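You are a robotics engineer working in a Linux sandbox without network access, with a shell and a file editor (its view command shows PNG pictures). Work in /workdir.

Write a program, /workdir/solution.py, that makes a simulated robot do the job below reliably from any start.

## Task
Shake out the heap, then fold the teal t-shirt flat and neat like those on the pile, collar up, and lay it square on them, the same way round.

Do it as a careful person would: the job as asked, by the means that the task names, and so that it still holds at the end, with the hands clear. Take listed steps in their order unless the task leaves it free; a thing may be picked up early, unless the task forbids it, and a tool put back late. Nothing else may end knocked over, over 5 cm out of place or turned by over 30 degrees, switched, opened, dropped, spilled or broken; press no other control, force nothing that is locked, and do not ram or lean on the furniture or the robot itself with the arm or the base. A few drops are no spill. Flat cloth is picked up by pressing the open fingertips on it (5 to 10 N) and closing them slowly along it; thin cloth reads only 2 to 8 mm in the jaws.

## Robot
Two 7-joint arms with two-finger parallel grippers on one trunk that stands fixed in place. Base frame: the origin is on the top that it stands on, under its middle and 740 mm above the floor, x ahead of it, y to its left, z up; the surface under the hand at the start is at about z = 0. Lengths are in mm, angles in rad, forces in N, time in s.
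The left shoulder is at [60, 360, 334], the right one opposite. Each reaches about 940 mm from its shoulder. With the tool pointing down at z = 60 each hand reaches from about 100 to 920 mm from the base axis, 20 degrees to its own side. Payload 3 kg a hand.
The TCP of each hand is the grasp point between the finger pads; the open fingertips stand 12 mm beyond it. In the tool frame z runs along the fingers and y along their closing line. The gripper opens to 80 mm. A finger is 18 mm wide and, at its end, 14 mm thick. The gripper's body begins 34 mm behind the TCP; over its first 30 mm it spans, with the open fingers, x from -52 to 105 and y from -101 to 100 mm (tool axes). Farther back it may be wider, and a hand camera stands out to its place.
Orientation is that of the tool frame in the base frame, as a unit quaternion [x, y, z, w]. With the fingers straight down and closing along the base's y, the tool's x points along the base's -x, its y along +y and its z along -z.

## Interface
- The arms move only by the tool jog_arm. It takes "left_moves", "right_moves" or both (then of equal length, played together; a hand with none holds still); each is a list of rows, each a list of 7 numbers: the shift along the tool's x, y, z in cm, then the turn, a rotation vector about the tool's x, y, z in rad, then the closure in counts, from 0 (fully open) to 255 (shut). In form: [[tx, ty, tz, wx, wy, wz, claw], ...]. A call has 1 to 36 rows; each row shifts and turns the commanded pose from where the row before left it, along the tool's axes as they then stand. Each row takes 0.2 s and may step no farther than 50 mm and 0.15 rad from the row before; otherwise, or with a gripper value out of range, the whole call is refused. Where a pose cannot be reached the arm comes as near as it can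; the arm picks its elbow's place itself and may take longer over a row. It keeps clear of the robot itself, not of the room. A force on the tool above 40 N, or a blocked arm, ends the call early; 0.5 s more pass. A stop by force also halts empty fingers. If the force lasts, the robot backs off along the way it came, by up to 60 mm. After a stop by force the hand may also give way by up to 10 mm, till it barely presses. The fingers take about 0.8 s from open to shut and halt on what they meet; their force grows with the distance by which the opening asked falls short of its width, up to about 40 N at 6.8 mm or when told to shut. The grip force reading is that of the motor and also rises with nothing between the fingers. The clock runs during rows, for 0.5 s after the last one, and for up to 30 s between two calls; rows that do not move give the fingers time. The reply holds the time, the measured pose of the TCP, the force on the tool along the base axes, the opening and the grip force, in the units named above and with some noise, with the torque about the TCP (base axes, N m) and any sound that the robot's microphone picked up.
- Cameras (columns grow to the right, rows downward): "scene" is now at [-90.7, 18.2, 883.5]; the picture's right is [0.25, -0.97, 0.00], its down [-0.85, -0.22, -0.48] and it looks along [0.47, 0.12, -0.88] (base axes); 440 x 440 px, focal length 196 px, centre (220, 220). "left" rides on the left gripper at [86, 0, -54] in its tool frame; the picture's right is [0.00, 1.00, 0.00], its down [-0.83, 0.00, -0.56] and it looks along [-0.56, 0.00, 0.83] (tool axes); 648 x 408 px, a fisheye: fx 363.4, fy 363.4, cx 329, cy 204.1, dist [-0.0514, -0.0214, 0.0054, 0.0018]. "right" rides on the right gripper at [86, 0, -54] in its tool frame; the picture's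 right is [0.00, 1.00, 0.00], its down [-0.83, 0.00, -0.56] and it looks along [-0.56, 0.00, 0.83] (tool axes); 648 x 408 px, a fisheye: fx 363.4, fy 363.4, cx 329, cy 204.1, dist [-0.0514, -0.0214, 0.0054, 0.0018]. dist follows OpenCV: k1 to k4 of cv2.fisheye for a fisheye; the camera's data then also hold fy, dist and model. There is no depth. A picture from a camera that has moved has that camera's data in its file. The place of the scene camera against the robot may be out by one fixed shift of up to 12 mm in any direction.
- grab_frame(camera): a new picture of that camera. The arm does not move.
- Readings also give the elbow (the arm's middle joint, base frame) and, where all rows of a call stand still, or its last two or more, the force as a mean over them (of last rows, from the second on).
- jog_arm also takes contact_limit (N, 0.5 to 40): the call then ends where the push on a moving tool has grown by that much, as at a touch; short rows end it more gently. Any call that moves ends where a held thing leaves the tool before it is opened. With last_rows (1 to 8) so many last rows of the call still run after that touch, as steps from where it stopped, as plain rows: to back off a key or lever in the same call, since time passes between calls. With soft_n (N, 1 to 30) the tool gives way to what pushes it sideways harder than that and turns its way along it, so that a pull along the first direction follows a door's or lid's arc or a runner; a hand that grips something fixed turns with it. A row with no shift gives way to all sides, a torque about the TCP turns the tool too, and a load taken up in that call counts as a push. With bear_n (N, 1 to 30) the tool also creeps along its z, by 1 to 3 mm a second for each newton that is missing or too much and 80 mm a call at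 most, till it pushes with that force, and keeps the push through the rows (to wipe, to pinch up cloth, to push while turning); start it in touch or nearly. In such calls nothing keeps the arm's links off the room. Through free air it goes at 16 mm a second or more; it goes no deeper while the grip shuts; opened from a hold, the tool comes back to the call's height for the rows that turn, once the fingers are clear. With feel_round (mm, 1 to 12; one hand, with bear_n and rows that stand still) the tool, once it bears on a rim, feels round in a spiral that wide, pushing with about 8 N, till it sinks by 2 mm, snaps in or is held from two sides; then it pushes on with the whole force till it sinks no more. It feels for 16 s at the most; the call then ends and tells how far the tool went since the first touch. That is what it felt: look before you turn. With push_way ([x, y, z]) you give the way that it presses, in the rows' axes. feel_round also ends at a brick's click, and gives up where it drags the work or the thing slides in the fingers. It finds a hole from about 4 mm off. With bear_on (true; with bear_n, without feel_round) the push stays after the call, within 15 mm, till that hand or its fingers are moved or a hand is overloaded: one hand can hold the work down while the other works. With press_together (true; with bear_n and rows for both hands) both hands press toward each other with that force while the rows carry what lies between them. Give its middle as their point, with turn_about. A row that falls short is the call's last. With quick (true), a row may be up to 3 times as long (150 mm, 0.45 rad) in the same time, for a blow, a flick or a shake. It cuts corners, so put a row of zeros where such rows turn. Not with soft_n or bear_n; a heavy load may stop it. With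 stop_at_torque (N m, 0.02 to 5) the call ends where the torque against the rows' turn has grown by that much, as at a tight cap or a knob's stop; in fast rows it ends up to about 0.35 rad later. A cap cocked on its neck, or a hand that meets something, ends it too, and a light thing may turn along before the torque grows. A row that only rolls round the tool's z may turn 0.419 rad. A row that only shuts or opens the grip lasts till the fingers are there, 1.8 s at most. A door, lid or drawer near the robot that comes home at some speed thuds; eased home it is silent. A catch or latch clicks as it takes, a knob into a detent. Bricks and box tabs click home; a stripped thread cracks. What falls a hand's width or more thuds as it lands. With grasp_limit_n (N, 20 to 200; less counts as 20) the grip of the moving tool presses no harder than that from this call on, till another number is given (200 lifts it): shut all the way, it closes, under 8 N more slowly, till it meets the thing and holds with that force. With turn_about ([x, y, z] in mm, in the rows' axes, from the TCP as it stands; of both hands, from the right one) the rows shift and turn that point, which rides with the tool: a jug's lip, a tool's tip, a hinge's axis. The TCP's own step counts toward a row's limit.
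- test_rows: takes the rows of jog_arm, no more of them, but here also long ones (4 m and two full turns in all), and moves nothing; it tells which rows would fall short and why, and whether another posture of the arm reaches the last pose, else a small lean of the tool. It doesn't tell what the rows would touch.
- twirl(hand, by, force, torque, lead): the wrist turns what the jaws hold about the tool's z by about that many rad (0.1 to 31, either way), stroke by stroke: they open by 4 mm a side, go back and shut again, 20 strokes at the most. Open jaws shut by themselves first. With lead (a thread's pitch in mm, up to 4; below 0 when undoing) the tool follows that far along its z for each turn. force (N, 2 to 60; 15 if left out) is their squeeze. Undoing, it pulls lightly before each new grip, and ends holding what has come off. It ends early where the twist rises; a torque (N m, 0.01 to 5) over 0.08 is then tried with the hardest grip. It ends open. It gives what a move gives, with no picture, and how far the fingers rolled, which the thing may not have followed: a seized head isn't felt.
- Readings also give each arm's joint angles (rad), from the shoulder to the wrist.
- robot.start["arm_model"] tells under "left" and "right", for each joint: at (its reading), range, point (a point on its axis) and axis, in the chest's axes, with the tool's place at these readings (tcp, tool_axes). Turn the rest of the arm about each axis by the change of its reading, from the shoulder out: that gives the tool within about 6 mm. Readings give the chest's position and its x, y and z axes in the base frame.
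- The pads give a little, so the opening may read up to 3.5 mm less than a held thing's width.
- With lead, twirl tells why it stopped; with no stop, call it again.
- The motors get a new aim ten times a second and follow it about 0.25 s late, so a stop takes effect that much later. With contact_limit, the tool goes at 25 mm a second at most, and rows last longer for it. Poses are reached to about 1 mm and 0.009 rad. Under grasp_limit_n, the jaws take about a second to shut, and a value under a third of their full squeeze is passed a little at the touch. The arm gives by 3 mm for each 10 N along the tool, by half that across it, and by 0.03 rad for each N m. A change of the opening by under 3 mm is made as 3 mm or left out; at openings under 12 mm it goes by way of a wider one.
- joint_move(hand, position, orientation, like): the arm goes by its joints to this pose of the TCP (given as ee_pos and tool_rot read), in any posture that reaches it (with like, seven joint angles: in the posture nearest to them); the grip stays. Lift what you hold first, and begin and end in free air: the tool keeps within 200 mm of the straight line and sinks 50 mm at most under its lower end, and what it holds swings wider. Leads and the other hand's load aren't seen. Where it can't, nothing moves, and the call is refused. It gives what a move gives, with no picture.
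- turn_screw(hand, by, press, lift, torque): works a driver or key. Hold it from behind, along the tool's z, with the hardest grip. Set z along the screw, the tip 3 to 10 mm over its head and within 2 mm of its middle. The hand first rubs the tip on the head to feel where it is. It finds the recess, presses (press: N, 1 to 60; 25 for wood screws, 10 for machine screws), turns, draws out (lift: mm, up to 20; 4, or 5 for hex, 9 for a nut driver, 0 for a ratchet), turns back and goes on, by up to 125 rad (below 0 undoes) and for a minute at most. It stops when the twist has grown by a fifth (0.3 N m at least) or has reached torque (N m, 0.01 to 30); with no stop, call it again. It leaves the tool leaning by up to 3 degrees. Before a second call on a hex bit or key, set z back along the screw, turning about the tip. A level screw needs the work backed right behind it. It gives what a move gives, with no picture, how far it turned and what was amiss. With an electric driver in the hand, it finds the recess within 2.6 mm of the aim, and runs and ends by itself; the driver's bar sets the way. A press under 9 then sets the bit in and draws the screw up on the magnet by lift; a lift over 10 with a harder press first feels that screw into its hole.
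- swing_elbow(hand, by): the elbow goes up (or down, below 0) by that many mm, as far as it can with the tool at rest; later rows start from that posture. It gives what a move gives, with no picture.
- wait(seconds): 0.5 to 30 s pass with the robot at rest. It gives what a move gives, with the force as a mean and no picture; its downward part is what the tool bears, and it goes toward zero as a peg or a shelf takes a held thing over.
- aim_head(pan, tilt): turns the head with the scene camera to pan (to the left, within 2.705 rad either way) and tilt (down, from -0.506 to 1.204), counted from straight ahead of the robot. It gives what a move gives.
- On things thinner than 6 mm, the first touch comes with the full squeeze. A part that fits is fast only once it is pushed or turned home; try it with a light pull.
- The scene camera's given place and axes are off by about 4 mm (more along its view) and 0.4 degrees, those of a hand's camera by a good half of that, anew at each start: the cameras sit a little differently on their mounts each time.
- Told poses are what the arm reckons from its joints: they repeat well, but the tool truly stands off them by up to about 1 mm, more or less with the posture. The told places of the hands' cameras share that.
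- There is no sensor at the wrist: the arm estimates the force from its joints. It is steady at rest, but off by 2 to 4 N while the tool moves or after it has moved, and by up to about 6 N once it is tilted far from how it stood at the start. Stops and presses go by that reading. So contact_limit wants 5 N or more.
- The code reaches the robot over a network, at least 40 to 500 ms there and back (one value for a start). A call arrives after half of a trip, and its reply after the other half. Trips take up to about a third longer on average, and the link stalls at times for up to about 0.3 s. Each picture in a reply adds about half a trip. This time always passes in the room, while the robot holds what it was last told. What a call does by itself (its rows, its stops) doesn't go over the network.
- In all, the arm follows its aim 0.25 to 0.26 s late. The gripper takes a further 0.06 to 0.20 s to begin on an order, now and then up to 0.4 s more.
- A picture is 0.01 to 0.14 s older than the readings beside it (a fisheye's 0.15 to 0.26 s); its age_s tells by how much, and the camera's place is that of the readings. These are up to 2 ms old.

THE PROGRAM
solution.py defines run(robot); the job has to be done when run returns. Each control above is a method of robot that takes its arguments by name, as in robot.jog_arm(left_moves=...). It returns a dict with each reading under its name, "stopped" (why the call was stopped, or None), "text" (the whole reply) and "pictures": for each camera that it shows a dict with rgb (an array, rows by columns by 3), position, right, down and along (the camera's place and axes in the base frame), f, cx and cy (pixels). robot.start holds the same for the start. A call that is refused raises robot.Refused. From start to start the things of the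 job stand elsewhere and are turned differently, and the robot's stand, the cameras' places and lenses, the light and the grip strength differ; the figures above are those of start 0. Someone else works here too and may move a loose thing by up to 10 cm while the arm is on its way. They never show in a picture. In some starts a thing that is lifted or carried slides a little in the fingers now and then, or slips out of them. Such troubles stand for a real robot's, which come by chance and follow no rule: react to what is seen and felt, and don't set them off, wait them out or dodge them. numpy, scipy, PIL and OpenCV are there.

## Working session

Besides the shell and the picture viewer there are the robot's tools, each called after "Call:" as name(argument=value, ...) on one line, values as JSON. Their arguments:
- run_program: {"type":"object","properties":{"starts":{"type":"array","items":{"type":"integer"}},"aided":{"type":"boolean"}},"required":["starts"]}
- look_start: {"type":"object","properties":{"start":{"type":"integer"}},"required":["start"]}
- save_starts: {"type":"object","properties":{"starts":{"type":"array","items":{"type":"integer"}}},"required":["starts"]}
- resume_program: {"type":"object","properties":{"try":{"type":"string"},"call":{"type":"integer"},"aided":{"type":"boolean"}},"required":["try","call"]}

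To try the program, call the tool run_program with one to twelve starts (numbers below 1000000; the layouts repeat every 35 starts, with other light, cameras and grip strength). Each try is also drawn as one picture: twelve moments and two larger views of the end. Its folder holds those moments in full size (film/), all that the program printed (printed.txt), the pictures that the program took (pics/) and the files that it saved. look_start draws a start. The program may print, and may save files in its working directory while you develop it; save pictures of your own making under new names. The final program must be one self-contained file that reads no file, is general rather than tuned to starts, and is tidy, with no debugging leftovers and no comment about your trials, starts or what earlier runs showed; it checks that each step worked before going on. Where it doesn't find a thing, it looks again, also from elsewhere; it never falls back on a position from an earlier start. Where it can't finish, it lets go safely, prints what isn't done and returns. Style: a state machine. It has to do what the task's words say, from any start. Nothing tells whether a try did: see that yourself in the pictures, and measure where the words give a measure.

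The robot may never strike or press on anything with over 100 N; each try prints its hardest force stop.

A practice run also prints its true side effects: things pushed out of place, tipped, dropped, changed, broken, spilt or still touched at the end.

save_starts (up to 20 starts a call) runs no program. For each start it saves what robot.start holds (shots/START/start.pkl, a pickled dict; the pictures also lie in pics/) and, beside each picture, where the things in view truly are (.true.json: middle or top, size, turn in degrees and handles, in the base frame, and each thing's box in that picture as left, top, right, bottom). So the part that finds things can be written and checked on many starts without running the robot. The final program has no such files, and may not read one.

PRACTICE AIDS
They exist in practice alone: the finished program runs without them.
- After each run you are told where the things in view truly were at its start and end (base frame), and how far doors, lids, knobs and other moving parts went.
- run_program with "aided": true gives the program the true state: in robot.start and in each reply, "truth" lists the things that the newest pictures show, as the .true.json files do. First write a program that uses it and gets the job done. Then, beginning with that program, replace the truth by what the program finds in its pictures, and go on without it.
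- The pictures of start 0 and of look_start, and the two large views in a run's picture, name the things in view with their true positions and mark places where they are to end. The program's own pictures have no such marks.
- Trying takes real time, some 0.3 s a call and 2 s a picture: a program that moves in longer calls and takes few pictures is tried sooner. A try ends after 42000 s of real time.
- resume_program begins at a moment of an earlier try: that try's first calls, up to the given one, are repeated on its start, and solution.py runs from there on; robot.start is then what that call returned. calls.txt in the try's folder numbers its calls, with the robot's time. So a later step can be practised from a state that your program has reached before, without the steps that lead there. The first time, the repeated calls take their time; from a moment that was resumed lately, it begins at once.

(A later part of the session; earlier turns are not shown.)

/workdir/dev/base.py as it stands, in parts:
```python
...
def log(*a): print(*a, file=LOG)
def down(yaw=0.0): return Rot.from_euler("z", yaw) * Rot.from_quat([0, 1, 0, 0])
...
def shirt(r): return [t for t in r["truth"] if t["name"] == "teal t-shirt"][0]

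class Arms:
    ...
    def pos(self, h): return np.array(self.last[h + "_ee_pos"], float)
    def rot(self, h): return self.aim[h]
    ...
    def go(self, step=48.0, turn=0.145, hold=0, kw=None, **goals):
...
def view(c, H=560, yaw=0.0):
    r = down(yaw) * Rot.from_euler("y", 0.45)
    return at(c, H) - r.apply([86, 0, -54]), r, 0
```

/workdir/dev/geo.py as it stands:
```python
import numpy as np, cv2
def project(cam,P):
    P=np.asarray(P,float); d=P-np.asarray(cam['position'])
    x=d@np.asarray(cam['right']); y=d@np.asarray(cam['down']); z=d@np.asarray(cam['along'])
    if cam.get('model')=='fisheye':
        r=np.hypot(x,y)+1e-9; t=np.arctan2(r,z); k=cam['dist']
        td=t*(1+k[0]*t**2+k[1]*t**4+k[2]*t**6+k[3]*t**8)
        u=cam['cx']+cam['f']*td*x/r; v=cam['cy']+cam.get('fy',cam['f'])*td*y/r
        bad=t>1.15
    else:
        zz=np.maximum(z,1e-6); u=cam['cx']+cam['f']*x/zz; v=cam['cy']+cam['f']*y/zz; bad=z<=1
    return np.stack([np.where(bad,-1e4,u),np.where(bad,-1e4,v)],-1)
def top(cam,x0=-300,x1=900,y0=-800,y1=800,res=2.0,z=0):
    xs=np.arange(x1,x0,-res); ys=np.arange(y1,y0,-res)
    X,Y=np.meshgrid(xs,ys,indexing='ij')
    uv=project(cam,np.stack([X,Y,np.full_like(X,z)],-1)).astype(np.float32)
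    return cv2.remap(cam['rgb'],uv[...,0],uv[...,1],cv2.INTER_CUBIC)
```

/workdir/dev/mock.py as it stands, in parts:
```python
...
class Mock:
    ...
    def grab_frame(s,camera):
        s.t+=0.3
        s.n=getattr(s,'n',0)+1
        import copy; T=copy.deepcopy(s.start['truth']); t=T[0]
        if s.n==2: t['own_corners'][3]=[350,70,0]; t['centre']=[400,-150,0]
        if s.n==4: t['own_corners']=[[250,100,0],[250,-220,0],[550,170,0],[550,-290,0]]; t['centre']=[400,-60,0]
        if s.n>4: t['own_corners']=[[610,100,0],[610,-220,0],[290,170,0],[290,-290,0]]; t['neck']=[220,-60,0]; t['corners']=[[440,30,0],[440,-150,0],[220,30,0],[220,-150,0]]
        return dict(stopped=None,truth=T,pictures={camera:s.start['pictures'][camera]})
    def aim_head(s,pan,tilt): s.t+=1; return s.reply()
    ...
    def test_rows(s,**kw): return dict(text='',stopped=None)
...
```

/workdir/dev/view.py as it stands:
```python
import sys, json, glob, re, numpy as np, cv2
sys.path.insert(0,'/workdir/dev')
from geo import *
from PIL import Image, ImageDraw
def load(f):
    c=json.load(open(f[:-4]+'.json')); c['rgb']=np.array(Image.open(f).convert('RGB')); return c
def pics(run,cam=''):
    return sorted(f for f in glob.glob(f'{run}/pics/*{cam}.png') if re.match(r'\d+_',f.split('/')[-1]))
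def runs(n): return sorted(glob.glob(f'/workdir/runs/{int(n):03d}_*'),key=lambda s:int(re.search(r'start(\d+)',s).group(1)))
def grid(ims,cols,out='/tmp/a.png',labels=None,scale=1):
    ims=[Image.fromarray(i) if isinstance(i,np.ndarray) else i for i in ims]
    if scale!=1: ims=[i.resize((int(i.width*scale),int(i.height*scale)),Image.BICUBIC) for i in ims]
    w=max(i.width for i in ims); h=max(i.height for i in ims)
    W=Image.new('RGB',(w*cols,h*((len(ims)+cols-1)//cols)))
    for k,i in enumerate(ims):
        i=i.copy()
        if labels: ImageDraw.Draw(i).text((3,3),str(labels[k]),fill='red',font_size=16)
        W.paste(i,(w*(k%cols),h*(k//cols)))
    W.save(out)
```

View /tmp/a.png

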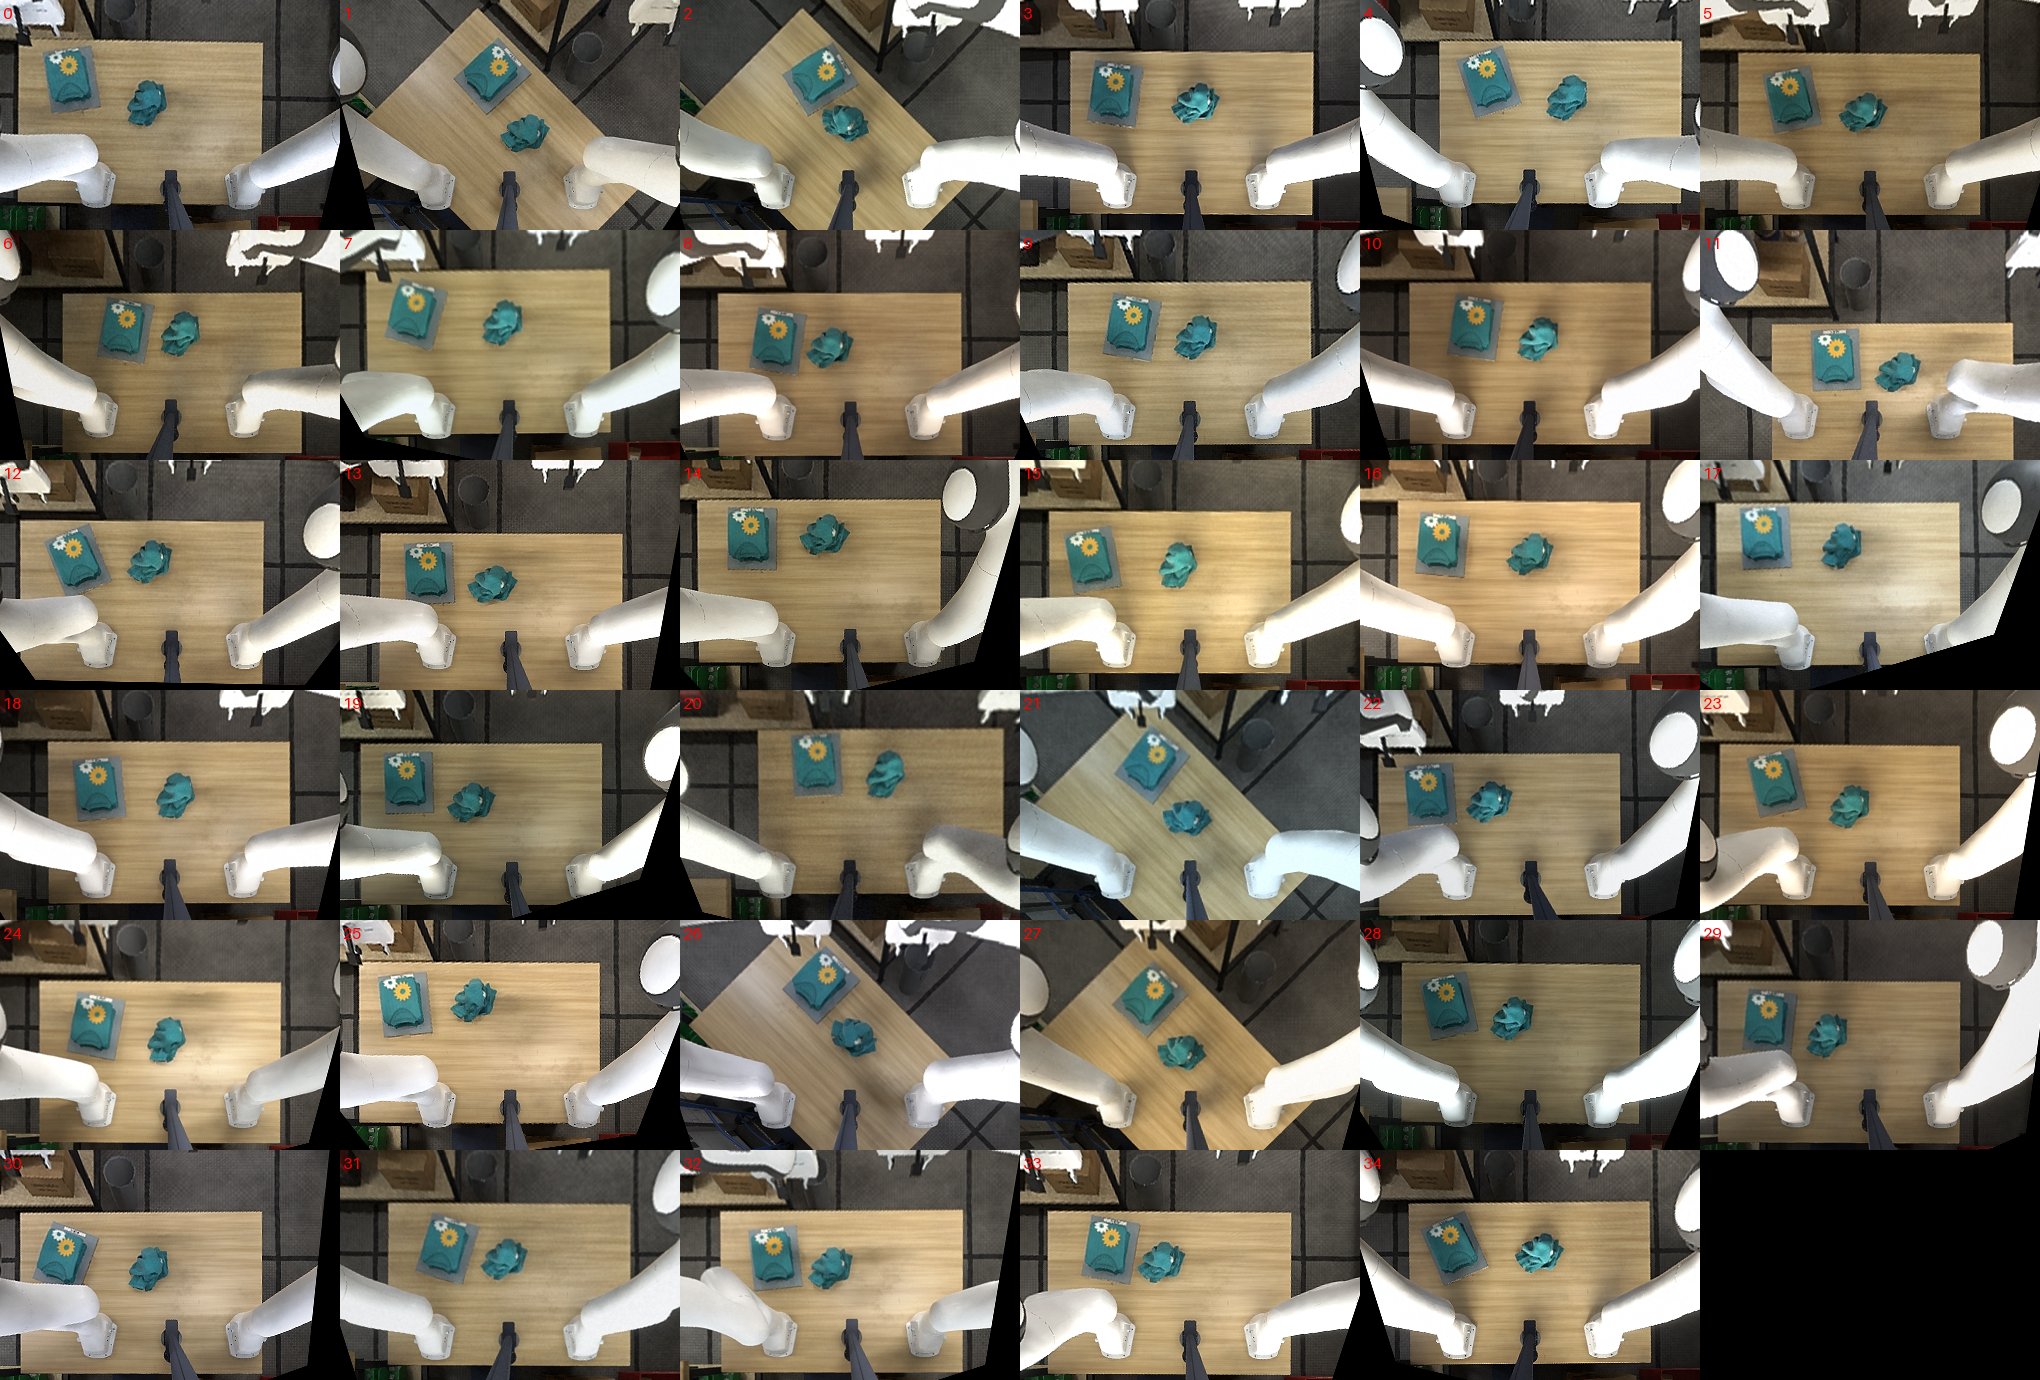

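```bash
cd /workdir; python3 -c "
import sys,pickle; sys.path.insert(0,'dev')
from view import *
ims=[];lab=[]
for i in range(35):
    s=pickle.load(open(f'shots/{i}/start.pkl','rb'))
    T=json.load(open(f'shots/{i}/pics/000_scene.true.json'))['things'][0]
    c=T['centre']
    best=min(('left','right'),key=lambda h:np.linalg.norm(np.array(s['pictures'][h]['position'][:2])-c[:2]-np.array([-60,0])))
    d=np.linalg.norm(np.array(s['pictures'][best]['position'][:2])-c[:2]-np.array([-60,0]))
    if d>170: continue
    im=top(s['pictures'][best],c[0]-170,c[0]+170,c[1]-170,c[1]+170,res=0.8).copy()
    for k,q in enumerate(T['own_corners']+[T['neck']]):
        cv2.circle(im,(int((c[1]+170-q[1])/.8),int((c[0]+170-q[0])/.8)),5,[(255,0,0),(255,128,0),(255,255,0),(255,0,255),(255,255,255)][k],2)
    ims.append(im); lab.append(i)
grid(ims[:12],4,'/tmp/a.png',lab)
s=pickle.load(open(f'shots/0/start.pkl','rb'))
for k,v in s['arm_model']['left'].items(): print(k,v)
"
```

```text
at [-0.18378, -0.34139, 0.01571, 2.52654, 0.00628, 0.95592, -0.17279]
range [[-2.86234, 2.86234], [-1.72788, 1.72788], [-2.86234, 2.86234], [0.10472, 3.03687], [-2.86234, 2.86234], [-0.57596, 3.12414], [-3.64774, 2.07694]]
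point [[60.0, 360.0, 0.0], [60.0, 360.0, 0.0], [-44.0, 340.7, 297.8], [32.6, 353.6, 325.4], [388.7, 415.2, 171.5], [388.7, 415.2, 171.5], [475.4, 430.3, 64.5]]
axis [[0.0, 0.0, -1.0], [-0.1827, 0.9832, 0.0], [0.3292, 0.0612, -0.9423], [-0.1682, 0.9857, 0.0053], [-0.805, -0.1404, 0.5764], [-0.1717, 0.9851, 0.0001], [-0.0004, -0.0002, 1.0]]
slides [False, False, False, False, False, False, False]
tcp [475.5, 430.3, -35.5]
tool_axes [[-1.0, 0.0001, -0.0004], [0.0001, 1.0, 0.0002], [0.0004, 0.0002, -1.0]]
```

View /tmp/a.png

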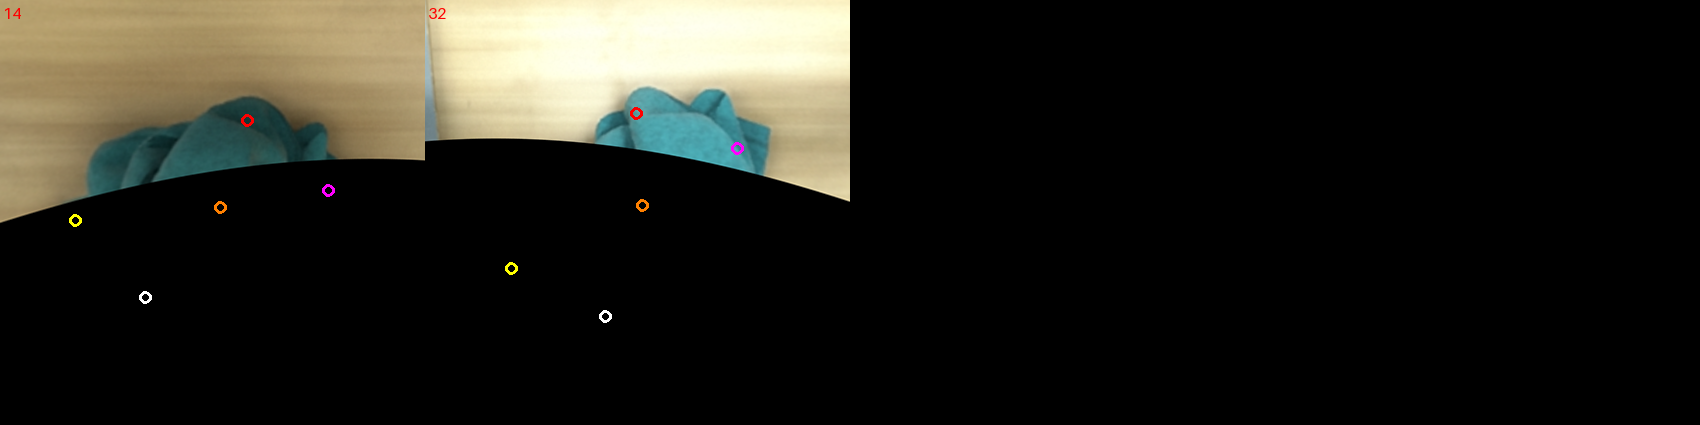

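```bash
cd /workdir; ls runs/007_start19/film; python3 -c "
import sys,pickle; sys.path.insert(0,'dev')
from view import *
F=sorted(glob.glob('runs/007_start19/film/*'))
ims=[Image.open(f).convert('RGB') for f in F]
print(ims[0].size)
grid(ims[:12],4,'/tmp/a.png',[f.split('/')[-1] for f in F],scale=480/ims[0].size[0])
"; grep -n "jog" runs/007_start19/log.txt | cut -c1-230 | tail -32
```

```text
00_0s.png
01_12s.png
02_26s.png
03_37s.png
04_53s.png
05_65s.png
06_77s.png
07_103s.png
08_120s.png
09_142s.png
10_157s.png
11_166s.png
(640, 400)
28:  jog 15 real 4 t 58.8 None [('left', [620.0, 84.0, 22.0], [620.3, 84.4, 22.1], 0.0, [1.0, -0.7, 0.0]), ('right', [620.0, -204.0, 22.0], [618.9, -202.6, 22.9], 0.0, [1.1, -2.0, -0.3])]
29:  jog 1 real 1 t 60.7 None [('left', [620.0, 84.0, 22.0], [620.3, 84.5, 22.1], 29.9, [0.9, -0.4, 0.2]), ('right', [619.0, -203.0, 23.0], [618.9, -203.9, 21.4], 29.9, [0.6, -1.6, 1.0])]
31:  jog 1 real 1 t 61.5 None [('left', [640.0, 84.0, 50.0], [640.1, 83.3, 50.5], 29.9, [0.6, 0.7, 0.3]), ('right', [640.0, -204.0, 50.0], [639.8, -204.2, 50.5], 29.9, [0.4, 0.0, 0.7])]
32:  jog 13 real 2 t 64.9 None [('right', [454.0, -60.0, 474.0], [455.0, -60.9, 474.8], 80.1, [0.0, -0.8, 0.1]), ('left', [380.0, 270.0, 300.0], [379.8, 270.4, 299.1], 80.1, [0.8, 0.1, 0.9])]
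34:  jog 12 real 9 t 70.9 None [('left', [538.0, 148.0, 16.0], [537.6, 148.6, 16.5], 35.9, [1.0, 1.7, 0.9]), ('right', [234.0, 64.0, 16.0], [232.6, 65.6, 16.6], 36.4, [1.4, 0.0, 0.7])]
35:  jog 7 real 41 t 74.1 None [('left', [538.0, 149.0, 16.0], [538.5, 146.8, 14.7], 3.6, [-0.9, 0.9, 6.8]), ('right', [233.0, 66.0, 17.0], [233.5, 65.8, 14.9], 2.6, [0.6, -1.9, 5.1])]
37:  jog 10 real 34 t 76.7 None [('left', [534.0, -134.0, 26.0], [534.3, -86.3, 88.1], 3.6, [-1.3, 0.6, 0.8]), ('right', [233.0, -42.0, 26.0], [231.9, -33.2, 42.3], 2.6, [1.4, 0.1, 0.0])]
39:  jog 1 real 13 t 77.9 None [('left', [534.0, -86.0, 88.0], [534.5, -86.2, 88.1], 25.5, [-1.2, 0.3, 0.7]), ('right', [232.0, -33.0, 42.0], [231.9, -33.2, 42.3], 25.7, [1.2, 0.2, -0.1])]
41:  jog 1 real 7 t 78.8 None [('left', [534.0, -104.0, 113.0], [534.5, -85.9, 89.0], 25.5, [0.7, 1.1, 0.4]), ('right', [232.0, -51.0, 67.0], [232.1, -51.9, 67.4], 25.7, [1.4, 0.0, -0.3])]
43:  jog 11 real 2 t 82.0 None [('right', [454.0, -60.0, 414.0], [454.4, -60.5, 413.7], 79.7, [2.1, 0.4, 0.1]), ('left', [380.0, 270.0, 300.0], [379.6, 269.4, 300.0], 79.6, [-0.6, 0.0, 0.1])]
45:  jog 14 real 7 t 86.6 None [('right', [524.0, -261.0, 16.0], [523.2, -260.7, 15.9], 35.9, [1.3, -1.2, 1.7]), ('left', [245.0, -217.0, 16.0], [245.0, -217.7, 16.1], 36.6, [0.0, 0.5, 0.6])]
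46:  jog 7 real 104 t 94.4 None [('right', [523.0, -261.0, 16.0], [524.1, -259.3, 15.5], 3.4, [-0.5, -0.9, 6.9]), ('left', [245.0, -218.0, 16.0], [245.9, -217.9, 14.6], 3.4, [1.1, 1.2, 7.2])]
48:  jog 10 real 45 t 97.8 None [('right', [526.0, -101.0, 26.0], [525.5, -101.5, 24.2], 3.2, [-0.3, -2.1, 2.8]), ('left', [246.0, -137.0, 26.0], [244.8, -136.3, 23.2], 3.2, [0.6, -0.1, 1.6])]
49:  jog 1 real 77 t 103.4 None [('right', [526.0, -102.0, 24.0], [525.5, -101.4, 24.5], 26.2, [0.2, -2.1, 1.4]), ('left', [245.0, -136.0, 23.0], [244.8, -136.3, 23.3], 26.4, [0.4, 0.3, 0.6])]
51:  jog 1 real 10 t 104.2 None [('right', [526.0, -83.0, 50.0], [525.6, -83.9, 48.7], 26.4, [1.6, -0.9, -0.5]), ('left', [245.0, -118.0, 48.0], [244.0, -118.6, 47.9], 26.4, [-0.3, -0.1, 0.1])]
52:  jog 13 real 17 t 107.6 None [('right', [454.0, -60.0, 414.0], [454.4, -60.1, 414.6], 79.7, [1.1, -1.4, -0.6]), ('left', [380.0, 270.0, 300.0], [380.5, 270.3, 299.6], 79.7, [-0.4, 1.0, -0.4])]
55:  jog 14 real 12 t 111.5 None [('left', [559.0, -2.0, 20.0], [559.4, -1.6, 20.7], 39.6, [0.8, 0.1, 0.3]), ('right', [569.0, -142.0, 20.0], [568.4, -141.6, 19.8], 39.8, [1.2, 0.5, 0.0])]
56:  jog 7 real 113 t 120.3 None [('left', [559.0, -2.0, 21.0], [559.9, -2.5, 16.7], 0.0, [-0.6, -0.7, 7.1]), ('right', [568.0, -142.0, 20.0], [568.6, -141.2, 17.2], 2.9, [-0.4, 1.0, 7.1])]
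58:  jog 13 real 29 t 123.7 None [('left', [168.0, -30.0, 34.0], [214.4, -25.6, 119.6], 0.0, [-0.6, 0.1, 0.0]), ('right', [178.0, -169.0, 34.0], [257.2, -164.2, 140.4], 2.7, [1.5, -0.8, -0.4])]
60:  jog 1 real 8 t 124.9 None [('left', [214.0, -26.0, 120.0], [214.1, -25.8, 120.0], 28.1, [-0.8, 0.1, -0.1]), ('right', [257.0, -164.0, 140.0], [257.4, -164.2, 140.3], 27.9, [1.4, -0.8, -0.1])]
62:  jog 1 real 2 t 125.7 None [('left', [196.0, -27.0, 145.0], [196.1, -27.3, 144.5], 28.1, [-1.0, 0.3, -0.8]), ('right', [239.0, -165.0, 165.0], [256.6, -164.4, 141.3], 27.9, [1.2, 0.2, -1.3])]
64:  jog 13 real 2 t 128.9 None [('right', [475.0, -82.0, 334.0], [475.0, -81.2, 334.8], 79.6, [0.2, -0.8, -0.2]), ('left', [380.0, 250.0, 300.0], [380.0, 251.2, 300.9], 80.1, [0.5, 0.2, -0.9])]
67:  jog 7 real 1 t 131.5 None [('right', [400.0, -380.0, 300.0], [400.4, -380.6, 299.0], 79.6, [1.9, -0.1, -0.3])]
68:  jog 11 real 5 t 135.1 None [('left', [458.0, -97.0, 26.0], [457.9, -96.9, 26.1], 44.0, [0.4, 1.1, -0.4])]
69:  jog 7 real 54 t 142.1 None [('left', [458.0, -97.0, 26.0], [457.5, -97.5, 16.9], 1.5, [-0.7, 1.8, 6.8])]
72:  jog 36 real 13 t 150.2 None [('left', [407.0, 189.0, 328.0], [408.1, 190.4, 325.5], 0.0, [-1.1, -0.1, 0.2])]
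73:  jog 18 real 1 t 151.2 None [('left', [306.0, 501.0, 320.0], [398.9, 217.7, 324.7], 0.0, [0.8, -0.2, 0.1])]
77:  jog 23 real 3 t 156.6 None [('left', [576.0, 515.0, 76.0], [576.3, 515.0, 75.0], 0.0, [1.0, 2.1, -0.3])]
79:  jog 1 real 1 t 158.2 None [('left', [576.0, 515.0, 75.0], [576.2, 515.0, 75.0], 36.0, [1.0, 1.8, -0.3])]
81:  jog 4 real 1 t 160.4 None [('left', [596.0, 516.0, 205.0], [597.2, 516.0, 204.9], 36.0, [0.2, -0.3, -0.6])]
82:  jog 17 real 2 t 164.5 None [('left', [528.0, 510.0, 294.0], [528.8, 509.6, 294.6], 80.1, [0.9, 0.2, 0.0]), ('right', [400.0, -100.0, 300.0], [399.9, -100.2, 299.8], 79.6, [0.4, -1.9, 0.2])]
84:  jog 4 real 1 t 166.1 None [('left', [468.0, 510.0, 164.0], [466.8, 510.6, 164.6], 80.1, [-1.0, 1.6, 0.4])]
```

View /tmp/a.png

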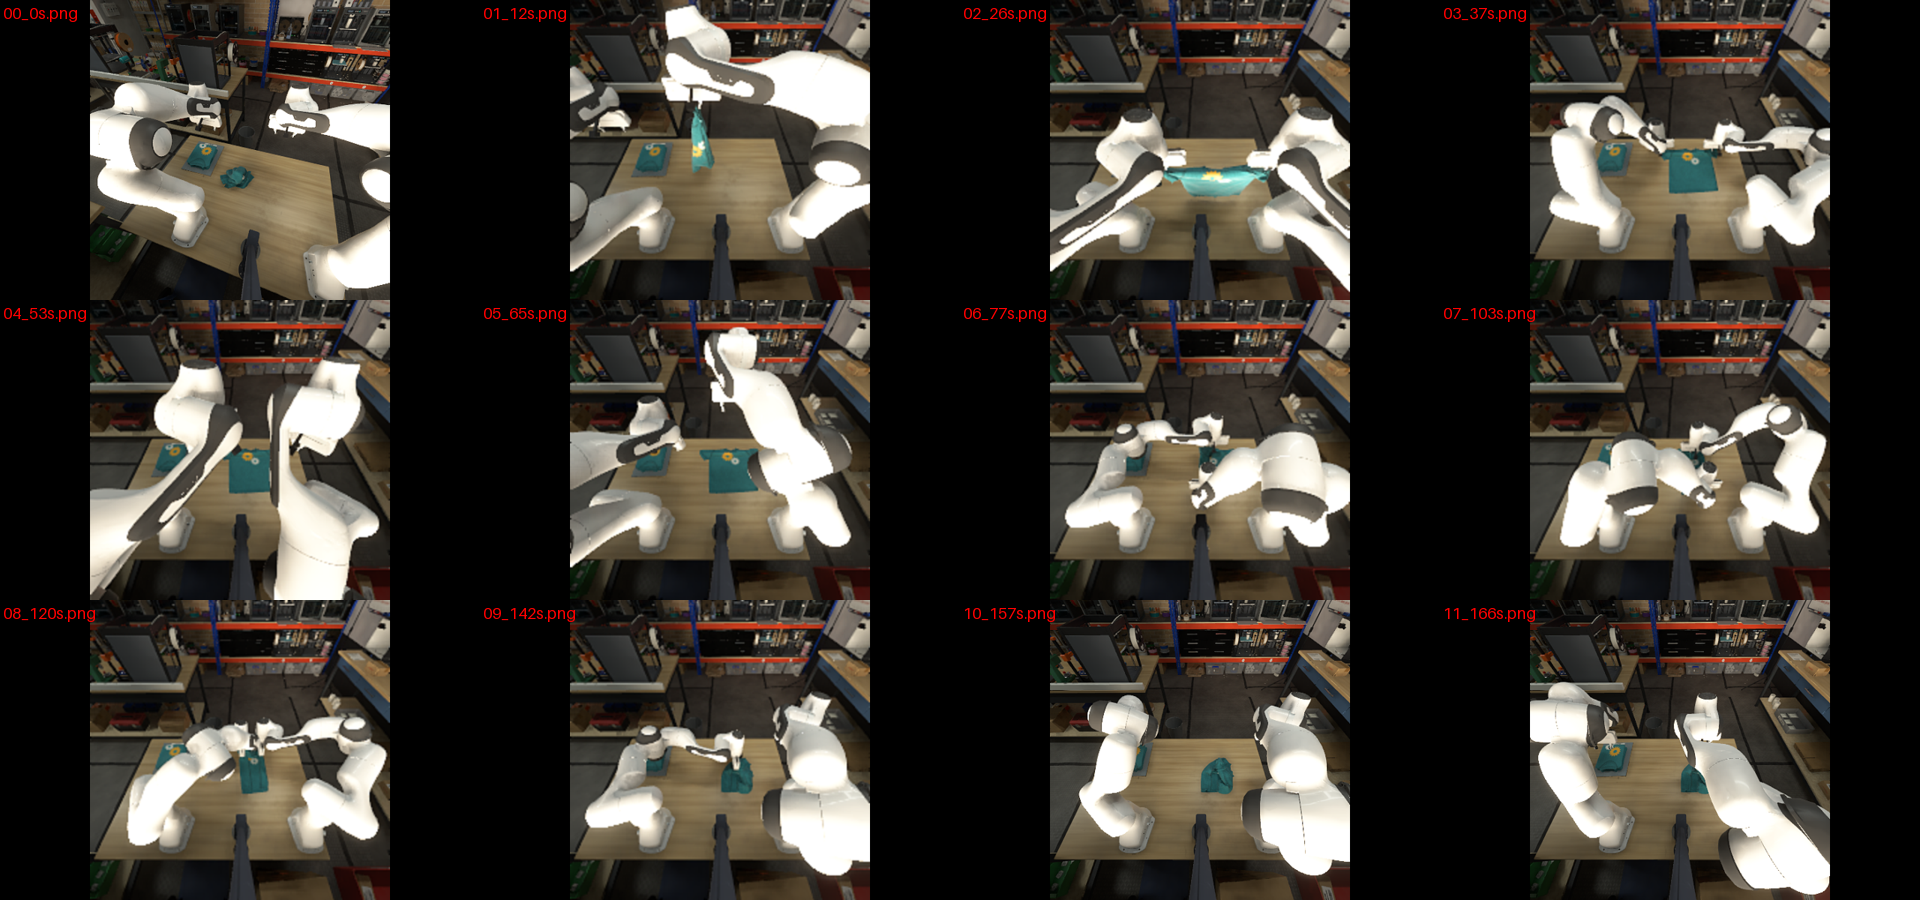

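```bash
cd /workdir; cat > solution.py <<'EOF'
import os, json, traceback
import numpy as np
exec(open("/workdir/dev/base.py").read())
def run(robot):
    k = int(os.getcwd().split("start")[-1])
    a = Arms(robot)
    s = shirt(robot.start)
    c = np.array(s["centre"][:2])
    piles = [t for t in robot.start["truth"] if t["name"].startswith("folded")]
    pc = np.array(piles[0]["centre"][:2]) if piles else np.array([300, 170.])
    robot.aim_head(pan=0.0, tilt=0.95)
    a.go(left=([330, 560, 380], down(0.3)), right=([330, -560, 380], down(-0.3)))
    robot.grab_frame(camera="scene")
    a.go(left=view(pc, 430))
    r = robot.grab_frame(camera="left"); json.dump(r["truth"], open("truth_pile.json", "w"))
    a.go(left=([330, 560, 380], down(0.3)))
    a.go(right=view(c, 500))
    r = robot.grab_frame(camera="right"); json.dump(r["truth"], open("truth_heap.json", "w"))
    a.go(right=([430, -250, 330], down(0.0)))
    if k % 3: return
    rng = np.random.default_rng(k); out = []
    for i in range(70):
        p = np.array([rng.uniform(80, 380), rng.uniform(-450, 150), rng.choice([16, 100, 200, 330, 460])])
        yaw = np.arctan2(p[1] + 360, p[0] - 60) + rng.uniform(-1.8, 2.2); lean = rng.choice([0, 0, 0.4])
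        r0 = a.rot("right"); r1 = down(yaw) * Rot.from_euler("y", lean)
        if (r0.inv() * down(yaw)).magnitude() < abs(yaw) - 0.01: continue
        row = [float(v) for v in (*(r0.inv().apply(p - a.pos("right")) / 10), *(r0.inv() * r1).as_rotvec(), 255)]
        try: t = robot.test_rows(right_moves=[row])
        except Exception as e: log("ERR", e); continue
        out.append(dict(p=p.tolist(), yaw=yaw, lean=float(lean), text=t["text"]))
    json.dump(out, open("reach.json", "w"))
EOF
```

```text
(no output)
```

Call:
run_program(starts=[1,2,6,11,12,15,17,20,21,26,27,33], aided=true)

```text
start 1: the program ran to its end; ended at 15 s after 9 calls; force stops 0; side effects: none; picture: runs/008_start1/film.png
truly, at the start (base frame, mm): teal t-shirt middle [275.0, -82.0, 32.0], its own corners (two of the hem, then the upper outer ends) [[350.0, -105.0, 1.0], [280.0, -88.0, 1.0], [263.0, 28.0, 1.0], [299.0, -173.0, 1.0]], the middle of its top edge [204.0, -31.0, 5.0], 21% lying open; folded teal t-shirt middle [560.0, 90.0, 40.0], turned 44.0 degrees; folded teal t-shirt middle [552.0, 96.0, 19.0], turned 41.0 degrees; shirt board middle [561.0, 82.0, 5.0], turned 42.0 degrees
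truly, at the end (base frame, mm): teal t-shirt middle [275.0, -82.0, 32.0], its own corners (two of the hem, then the upper outer ends) [[350.0, -105.0, 1.0], [280.0, -88.0, 1.0], [263.0, 28.0, 1.0], [299.0, -173.0, 1.0]], the middle of its top edge [204.0, -31.0, 5.0], 21% lying open

start 2: the program ran to its end; ended at 17 s after 9 calls; force stops 0; side effects: none; picture: runs/008_start2/film.png
truly, at the start (base frame, mm): teal t-shirt middle [322.0, 14.0, 32.0], its own corners (two of the hem, then the upper outer ends) [[370.0, -50.0, 1.0], [323.0, 6.0, 1.0], [377.0, 110.0, 1.0], [289.0, -75.0, 1.0]], the middle of its top edge [294.0, 96.0, 5.0], 21% lying open; folded teal t-shirt middle [542.0, 146.0, 40.0], turned 33.0 degrees; folded teal t-shirt middle [537.0, 154.0, 19.0], turned 30.0 degrees; shirt board middle [542.0, 138.0, 5.0], turned 32.0 degrees
truly, at the end (base frame, mm): teal t-shirt middle [322.0, 14.0, 32.0], its own corners (two of the hem, then the upper outer ends) [[370.0, -50.0, 1.0], [323.0, 6.0, 1.0], [377.0, 110.0, 1.0], [289.0, -75.0, 1.0]], the middle of its top edge [294.0, 96.0, 5.0], 21% lying open

start 6: the program ran to its end; ended at 21 s after 79 calls; force stops 0; side effects: none; picture: runs/008_start6/film.png
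truly, at the start (base frame, mm): teal t-shirt middle [415.0, -51.0, 32.0], its own corners (two of the hem, then the upper outer ends) [[491.0, -29.0, 1.0], [422.0, -53.0, 1.0], [345.0, 35.0, 1.0], [485.0, -114.0, 1.0]], the middle of its top edge [328.0, -47.0, 5.0], 21% lying open; folded teal t-shirt middle [432.0, 235.0, 40.0], turned 81.0 degrees; folded teal t-shirt middle [422.0, 239.0, 19.0], turned 79.0 degrees; shirt board middle [438.0, 230.0, 5.0], turned 80.0 degrees
truly, at the end (base frame, mm): teal t-shirt middle [415.0, -51.0, 32.0], its own corners (two of the hem, then the upper outer ends) [[491.0, -29.0, 1.0], [422.0, -53.0, 1.0], [345.0, 35.0, 1.0], [485.0, -114.0, 1.0]], the middle of its top edge [328.0, -47.0, 5.0], 21% lying open

start 11: the program ran to its end; ended at 18 s after 9 calls; force stops 0; side effects: none; picture: runs/008_start11/film.png
truly, at the start (base frame, mm): teal t-shirt middle [233.0, -135.0, 32.0], its own corners (two of the hem, then the upper outer ends) [[312.0, -142.0, 1.0], [239.0, -139.0, 1.0], [198.0, -30.0, 1.0], [276.0, -219.0, 1.0]], the middle of its top edge [153.0, -100.0, 5.0], 20% lying open
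truly, at the end (base frame, mm): teal t-shirt middle [233.0, -135.0, 32.0], its own corners (two of the hem, then the upper outer ends) [[312.0, -142.0, 1.0], [239.0, -139.0, 1.0], [198.0, -30.0, 1.0], [276.0, -219.0, 1.0]], the middle of its top edge [153.0, -100.0, 5.0], 20% lying open

start 12: the program ran to its end; ended at 16 s after 77 calls; force stops 0; side effects: none; picture: runs/008_start12/film.png
truly, at the start (base frame, mm): teal t-shirt middle [419.0, 102.0, 32.0], its own corners (two of the hem, then the upper outer ends) [[498.0, 103.0, 1.0], [425.0, 98.0, 1.0], [373.0, 202.0, 1.0], [471.0, 23.0, 1.0]], the middle of its top edge [336.0, 128.0, 5.0], 21% lying open; folded teal t-shirt middle [418.0, 462.0, 40.0], turned 113.0 degrees; folded teal t-shirt middle [410.0, 455.0, 19.0], turned 111.0 degrees; shirt board middle [426.0, 461.0, 5.0], turned 112.0 degrees
truly, at the end (base frame, mm): teal t-shirt middle [419.0, 102.0, 32.0], its own corners (two of the hem, then the upper outer ends) [[498.0, 103.0, 1.0], [425.0, 98.0, 1.0], [373.0, 202.0, 1.0], [471.0, 23.0, 1.0]], the middle of its top edge [336.0, 128.0, 5.0], 21% lying open; folded teal t-shirt middle [418.0, 462.0, 40.0], turned 113.0 degrees; folded teal t-shirt middle [410.0, 455.0, 19.0], turned 111.0 degrees; shirt board middle [426.0, 461.0, 5.0], turned 112.0 degrees

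start 15: the program ran to its end; ended at 34 s after 76 calls; force stops 0; side effects: none; picture: runs/008_start15/film.png
truly, at the start (base frame, mm): teal t-shirt middle [405.0, 55.0, 32.0], its own corners (two of the hem, then the upper outer ends) [[476.0, 91.0, 1.0], [413.0, 55.0, 1.0], [320.0, 126.0, 1.0], [486.0, 7.0, 1.0]], the middle of its top edge [319.0, 42.0, 5.0], 20% lying open; folded teal t-shirt middle [428.0, 483.0, 40.0], turned 101.0 degrees; folded teal t-shirt middle [417.0, 471.0, 19.0], turned 99.0 degrees; shirt board middle [436.0, 479.0, 5.0], turned 100.0 degrees
truly, at the end (base frame, mm): teal t-shirt middle [405.0, 55.0, 32.0], its own corners (two of the hem, then the upper outer ends) [[476.0, 91.0, 1.0], [413.0, 55.0, 1.0], [320.0, 126.0, 1.0], [486.0, 7.0, 1.0]], the middle of its top edge [319.0, 42.0, 5.0], 20% lying open; folded teal t-shirt middle [428.0, 483.0, 40.0], turned 101.0 degrees; folded teal t-shirt middle [417.0, 471.0, 19.0], turned 99.0 degrees; shirt board middle [436.0, 479.0, 5.0], turned 100.0 degrees

start 17: the program ran to its end; ended at 18 s after 9 calls; force stops 0; side effects: none; picture: runs/008_start17/film.png
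truly, at the start (base frame, mm): teal t-shirt middle [504.0, 124.0, 32.0], its own corners (two of the hem, then the upper outer ends) [[582.0, 140.0, 1.0], [511.0, 122.0, 1.0], [442.0, 215.0, 1.0], [569.0, 56.0, 1.0]], the middle of its top edge [418.0, 135.0, 5.0], 21% lying open; folded teal t-shirt middle [547.0, 508.0, 40.0], turned 94.0 degrees; folded teal t-shirt middle [535.0, 501.0, 19.0], turned 91.0 degrees; shirt board middle [554.0, 503.0, 5.0], turned 92.0 degrees
truly, at the end (base frame, mm): teal t-shirt middle [504.0, 124.0, 32.0], its own corners (two of the hem, then the upper outer ends) [[582.0, 140.0, 1.0], [511.0, 122.0, 1.0], [442.0, 215.0, 1.0], [569.0, 56.0, 1.0]], the middle of its top edge [418.0, 135.0, 5.0], 21% lying open; folded teal t-shirt middle [547.0, 508.0, 40.0], turned 94.0 degrees; folded teal t-shirt middle [535.0, 501.0, 19.0], turned 91.0 degrees; shirt board middle [554.0, 503.0, 5.0], turned 92.0 degrees

start 20: the program ran to its end; ended at 18 s after 9 calls; force stops 0; side effects: none; picture: runs/008_start20/film.png
truly, at the start (base frame, mm): teal t-shirt middle [499.0, -177.0, 32.0], its own corners (two of the hem, then the upper outer ends) [[571.0, -144.0, 1.0], [506.0, -178.0, 1.0], [417.0, -103.0, 1.0], [578.0, -229.0, 1.0]], the middle of its top edge [412.0, -186.0, 5.0], 21% lying open; folded teal t-shirt middle [545.0, 165.0, 40.0], turned 94.0 degrees; folded teal t-shirt middle [533.0, 158.0, 19.0], turned 91.0 degrees; shirt board middle [552.0, 160.0, 5.0], turned 93.0 degrees
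truly, at the end (base frame, mm): teal t-shirt middle [499.0, -177.0, 32.0], its own corners (two of the hem, then the upper outer ends) [[571.0, -144.0, 1.0], [506.0, -178.0, 1.0], [417.0, -103.0, 1.0], [578.0, -229.0, 1.0]], the middle of its top edge [412.0, -186.0, 5.0], 21% lying open

start 21: the program ran to its end; ended at 19 s after 79 calls; force stops 0; side effects: none; picture: runs/008_start21/film.png
truly, at the start (base frame, mm): teal t-shirt middle [294.0, 10.0, 32.0], its own corners (two of the hem, then the upper outer ends) [[358.0, -37.0, 1.0], [297.0, 3.0, 1.0], [319.0, 118.0, 1.0], [288.0, -84.0, 1.0]], the middle of its top edge [244.0, 81.0, 5.0], 21% lying open; folded teal t-shirt middle [555.0, 192.0, 40.0], turned 53.0 degrees; folded teal t-shirt middle [539.0, 192.0, 19.0], turned 51.0 degrees; shirt board middle [557.0, 184.0, 5.0], turned 52.0 degrees
truly, at the end (base frame, mm): teal t-shirt middle [294.0, 10.0, 32.0], its own corners (two of the hem, then the upper outer ends) [[358.0, -37.0, 1.0], [297.0, 3.0, 1.0], [319.0, 118.0, 1.0], [288.0, -84.0, 1.0]], the middle of its top edge [244.0, 81.0, 5.0], 21% lying open

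start 26: the program ran to its end; ended at 17 s after 9 calls; force stops 0; side effects: none; picture: runs/008_start26/film.png
truly, at the start (base frame, mm): teal t-shirt middle [345.0, -20.0, 32.0], its own corners (two of the hem, then the upper outer ends) [[382.0, -90.0, 1.0], [344.0, -28.0, 1.0], [413.0, 66.0, 1.0], [298.0, -102.0, 1.0]], the middle of its top edge [330.0, 65.0, 5.0], 20% lying open; folded teal t-shirt middle [603.0, 148.0, 40.0], turned 46.0 degrees; folded teal t-shirt middle [593.0, 152.0, 19.0], turned 44.0 degrees; shirt board middle [604.0, 139.0, 5.0], turned 45.0 degrees
truly, at the end (base frame, mm): teal t-shirt middle [345.0, -20.0, 32.0], its own corners (two of the hem, then the upper outer ends) [[382.0, -90.0, 1.0], [344.0, -28.0, 1.0], [413.0, 66.0, 1.0], [298.0, -102.0, 1.0]], the middle of its top edge [330.0, 65.0, 5.0], 20% lying open

start 27: the program ran to its end; ended at 35 s after 75 calls; force stops 0; side effects: none; picture: runs/008_start27/film.png
truly, at the start (base frame, mm): teal t-shirt middle [276.0, 43.0, 32.0], its own corners (two of the hem, then the upper outer ends) [[340.0, -4.0, 1.0], [279.0, 36.0, 1.0], [301.0, 150.0, 1.0], [269.0, -51.0, 1.0]], the middle of its top edge [226.0, 114.0, 5.0], 20% lying open; folded teal t-shirt middle [539.0, 212.0, 40.0], turned 48.0 degrees; folded teal t-shirt middle [527.0, 216.0, 19.0], turned 46.0 degrees; shirt board middle [541.0, 204.0, 5.0], turned 47.0 degrees
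truly, at the end (base frame, mm): teal t-shirt middle [276.0, 43.0, 32.0], its own corners (two of the hem, then the upper outer ends) [[340.0, -4.0, 1.0], [279.0, 36.0, 1.0], [301.0, 150.0, 1.0], [269.0, -51.0, 1.0]], the middle of its top edge [226.0, 114.0, 5.0], 20% lying open

start 33: the program ran to its end; ended at 24 s after 77 calls; force stops 0; side effects: none; picture: runs/008_start33/film.png
truly, at the start (base frame, mm): teal t-shirt middle [370.0, 134.0, 32.0], its own corners (two of the hem, then the upper outer ends) [[448.0, 121.0, 1.0], [376.0, 129.0, 1.0], [343.0, 241.0, 1.0], [407.0, 47.0, 1.0]], the middle of its top edge [293.0, 174.0, 5.0], 20% lying open; folded teal t-shirt middle [430.0, 392.0, 40.0], turned 82.0 degrees; folded teal t-shirt middle [421.0, 396.0, 19.0], turned 79.0 degrees; shirt board middle [436.0, 387.0, 5.0], turned 80.0 degrees
truly, at the end (base frame, mm): teal t-shirt middle [370.0, 134.0, 32.0], its own corners (two of the hem, then the upper outer ends) [[448.0, 121.0, 1.0], [376.0, 129.0, 1.0], [343.0, 241.0, 1.0], [407.0, 47.0, 1.0]], the middle of its top edge [293.0, 174.0, 5.0], 20% lying open; folded teal t-shirt middle [430.0, 392.0, 40.0], turned 82.0 degrees; folded teal t-shirt middle [421.0, 396.0, 19.0], turned 79.0 degrees; shirt board middle [436.0, 387.0, 5.0], turned 80.0 degrees
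```

```bash
cd /workdir; python3 -c "
import sys,pickle; sys.path.insert(0,'dev')
from view import *
ims=[];lab=[];ims2=[]
for r in runs(8):
    T=json.load(open(r+'/truth_heap.json'))[0]
    c=T['centre']
    im=top(load(pics(r,'right')[-1]),c[0]-170,c[0]+170,c[1]-170,c[1]+170,res=1).copy()
    for k,q in enumerate(T['own_corners']+[T['neck']]):
        cv2.circle(im,(int((c[1]+170-q[1])),int((c[0]+170-q[0]))),5,[(255,0,0),(255,128,0),(255,255,0),(255,0,255),(255,255,255)][k],1)
    ims.append(im); lab.append(r.split('start')[1])
    P=[t for t in json.load(open(r+'/truth_pile.json')) if t['name'].startswith('folded')]
    c=P[0]['centre'] if P else [300,170]
    im=top(load(pics(r,'left')[-1]),c[0]-200,c[0]+200,c[1]-200,c[1]+200,res=400/340,z=51).copy()
    if P:
        y=np.radians(P[0]['yaw']); a=np.array([np.sin(y),-np.cos(y)]); b=np.array([-a[1],a[0]])
        pts=np.array([a*114.5*i+b*94.5*j for i,j in((1,1),(1,-1),(-1,-1),(-1,1))])
        cv2.polylines(im,[((200-pts[:,::-1])*340/400).round().astype(np.int32)],True,(255,0,0),1)
    ims2.append(im)
grid(ims+ims2,6,'/tmp/a.png',lab+lab)
import collections
C=collections.Counter()
for r in runs(8):
    try: R=json.load(open(r+'/reach.json'))
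    except: continue
    for e in R: C[re.sub(r'-?[\d.]+','#',e['text'])]+=1
for k,v in C.most_common(): print(v,repr(k))
"
```

```text
322 'every row is in reach'
27 "right hand would fall short: row # (row #: the arm would meet the robot's body; short by # mm and # rad; no clear posture reaches the last pose from here)"
19 "right hand would fall short: row # (row #: the arm would meet the robot's body; short by # mm and # rad; no clear posture reaches the last pose from here; it does with the tool turned by [#, #, #] rad about the base axes)"
10 'right hand would fall short: row # (row #: joint #, # at its end (# is at the shoulder); short by # mm and # rad; no clear posture reaches the last pose from here; it does with the tool turned by [#, #, #] rad about the base axes)'
10 'right hand would fall short: row # (row #: joint #, # at its end (# is at the shoulder); short by # mm and # rad; no clear posture reaches the last pose from here)'
7 'right hand would fall short: row # (row #: joint # at its end (# is at the shoulder); short by # mm and # rad; no clear posture reaches the last pose from here)'
5 "right hand would fall short: row # (row #: the arm would meet the robot's body; short by # mm and # rad; another posture of the arm reaches the last pose)"
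4 'right hand would fall short: row # (row #: joint #, # at its end (# is at the shoulder); short by # mm and # rad; another posture of the arm reaches the last pose)'
3 'right hand would fall short: row # (row #: joint # at its end (# is at the shoulder); short by # mm and # rad; no clear posture reaches the last pose from here; it does with the tool turned by [#, #, #] rad about the base axes)'
1 'right hand would fall short: row # (row #: joint # at its end (# is at the shoulder); short by # mm and # rad; another posture of the arm reaches the last pose)'
1 'right hand would fall short: row # (row #: the arm would meet the other arm; short by # mm and # rad; no clear posture reaches the last pose from here; it does with the tool turned by [#, #, #] rad about the base axes)'
```

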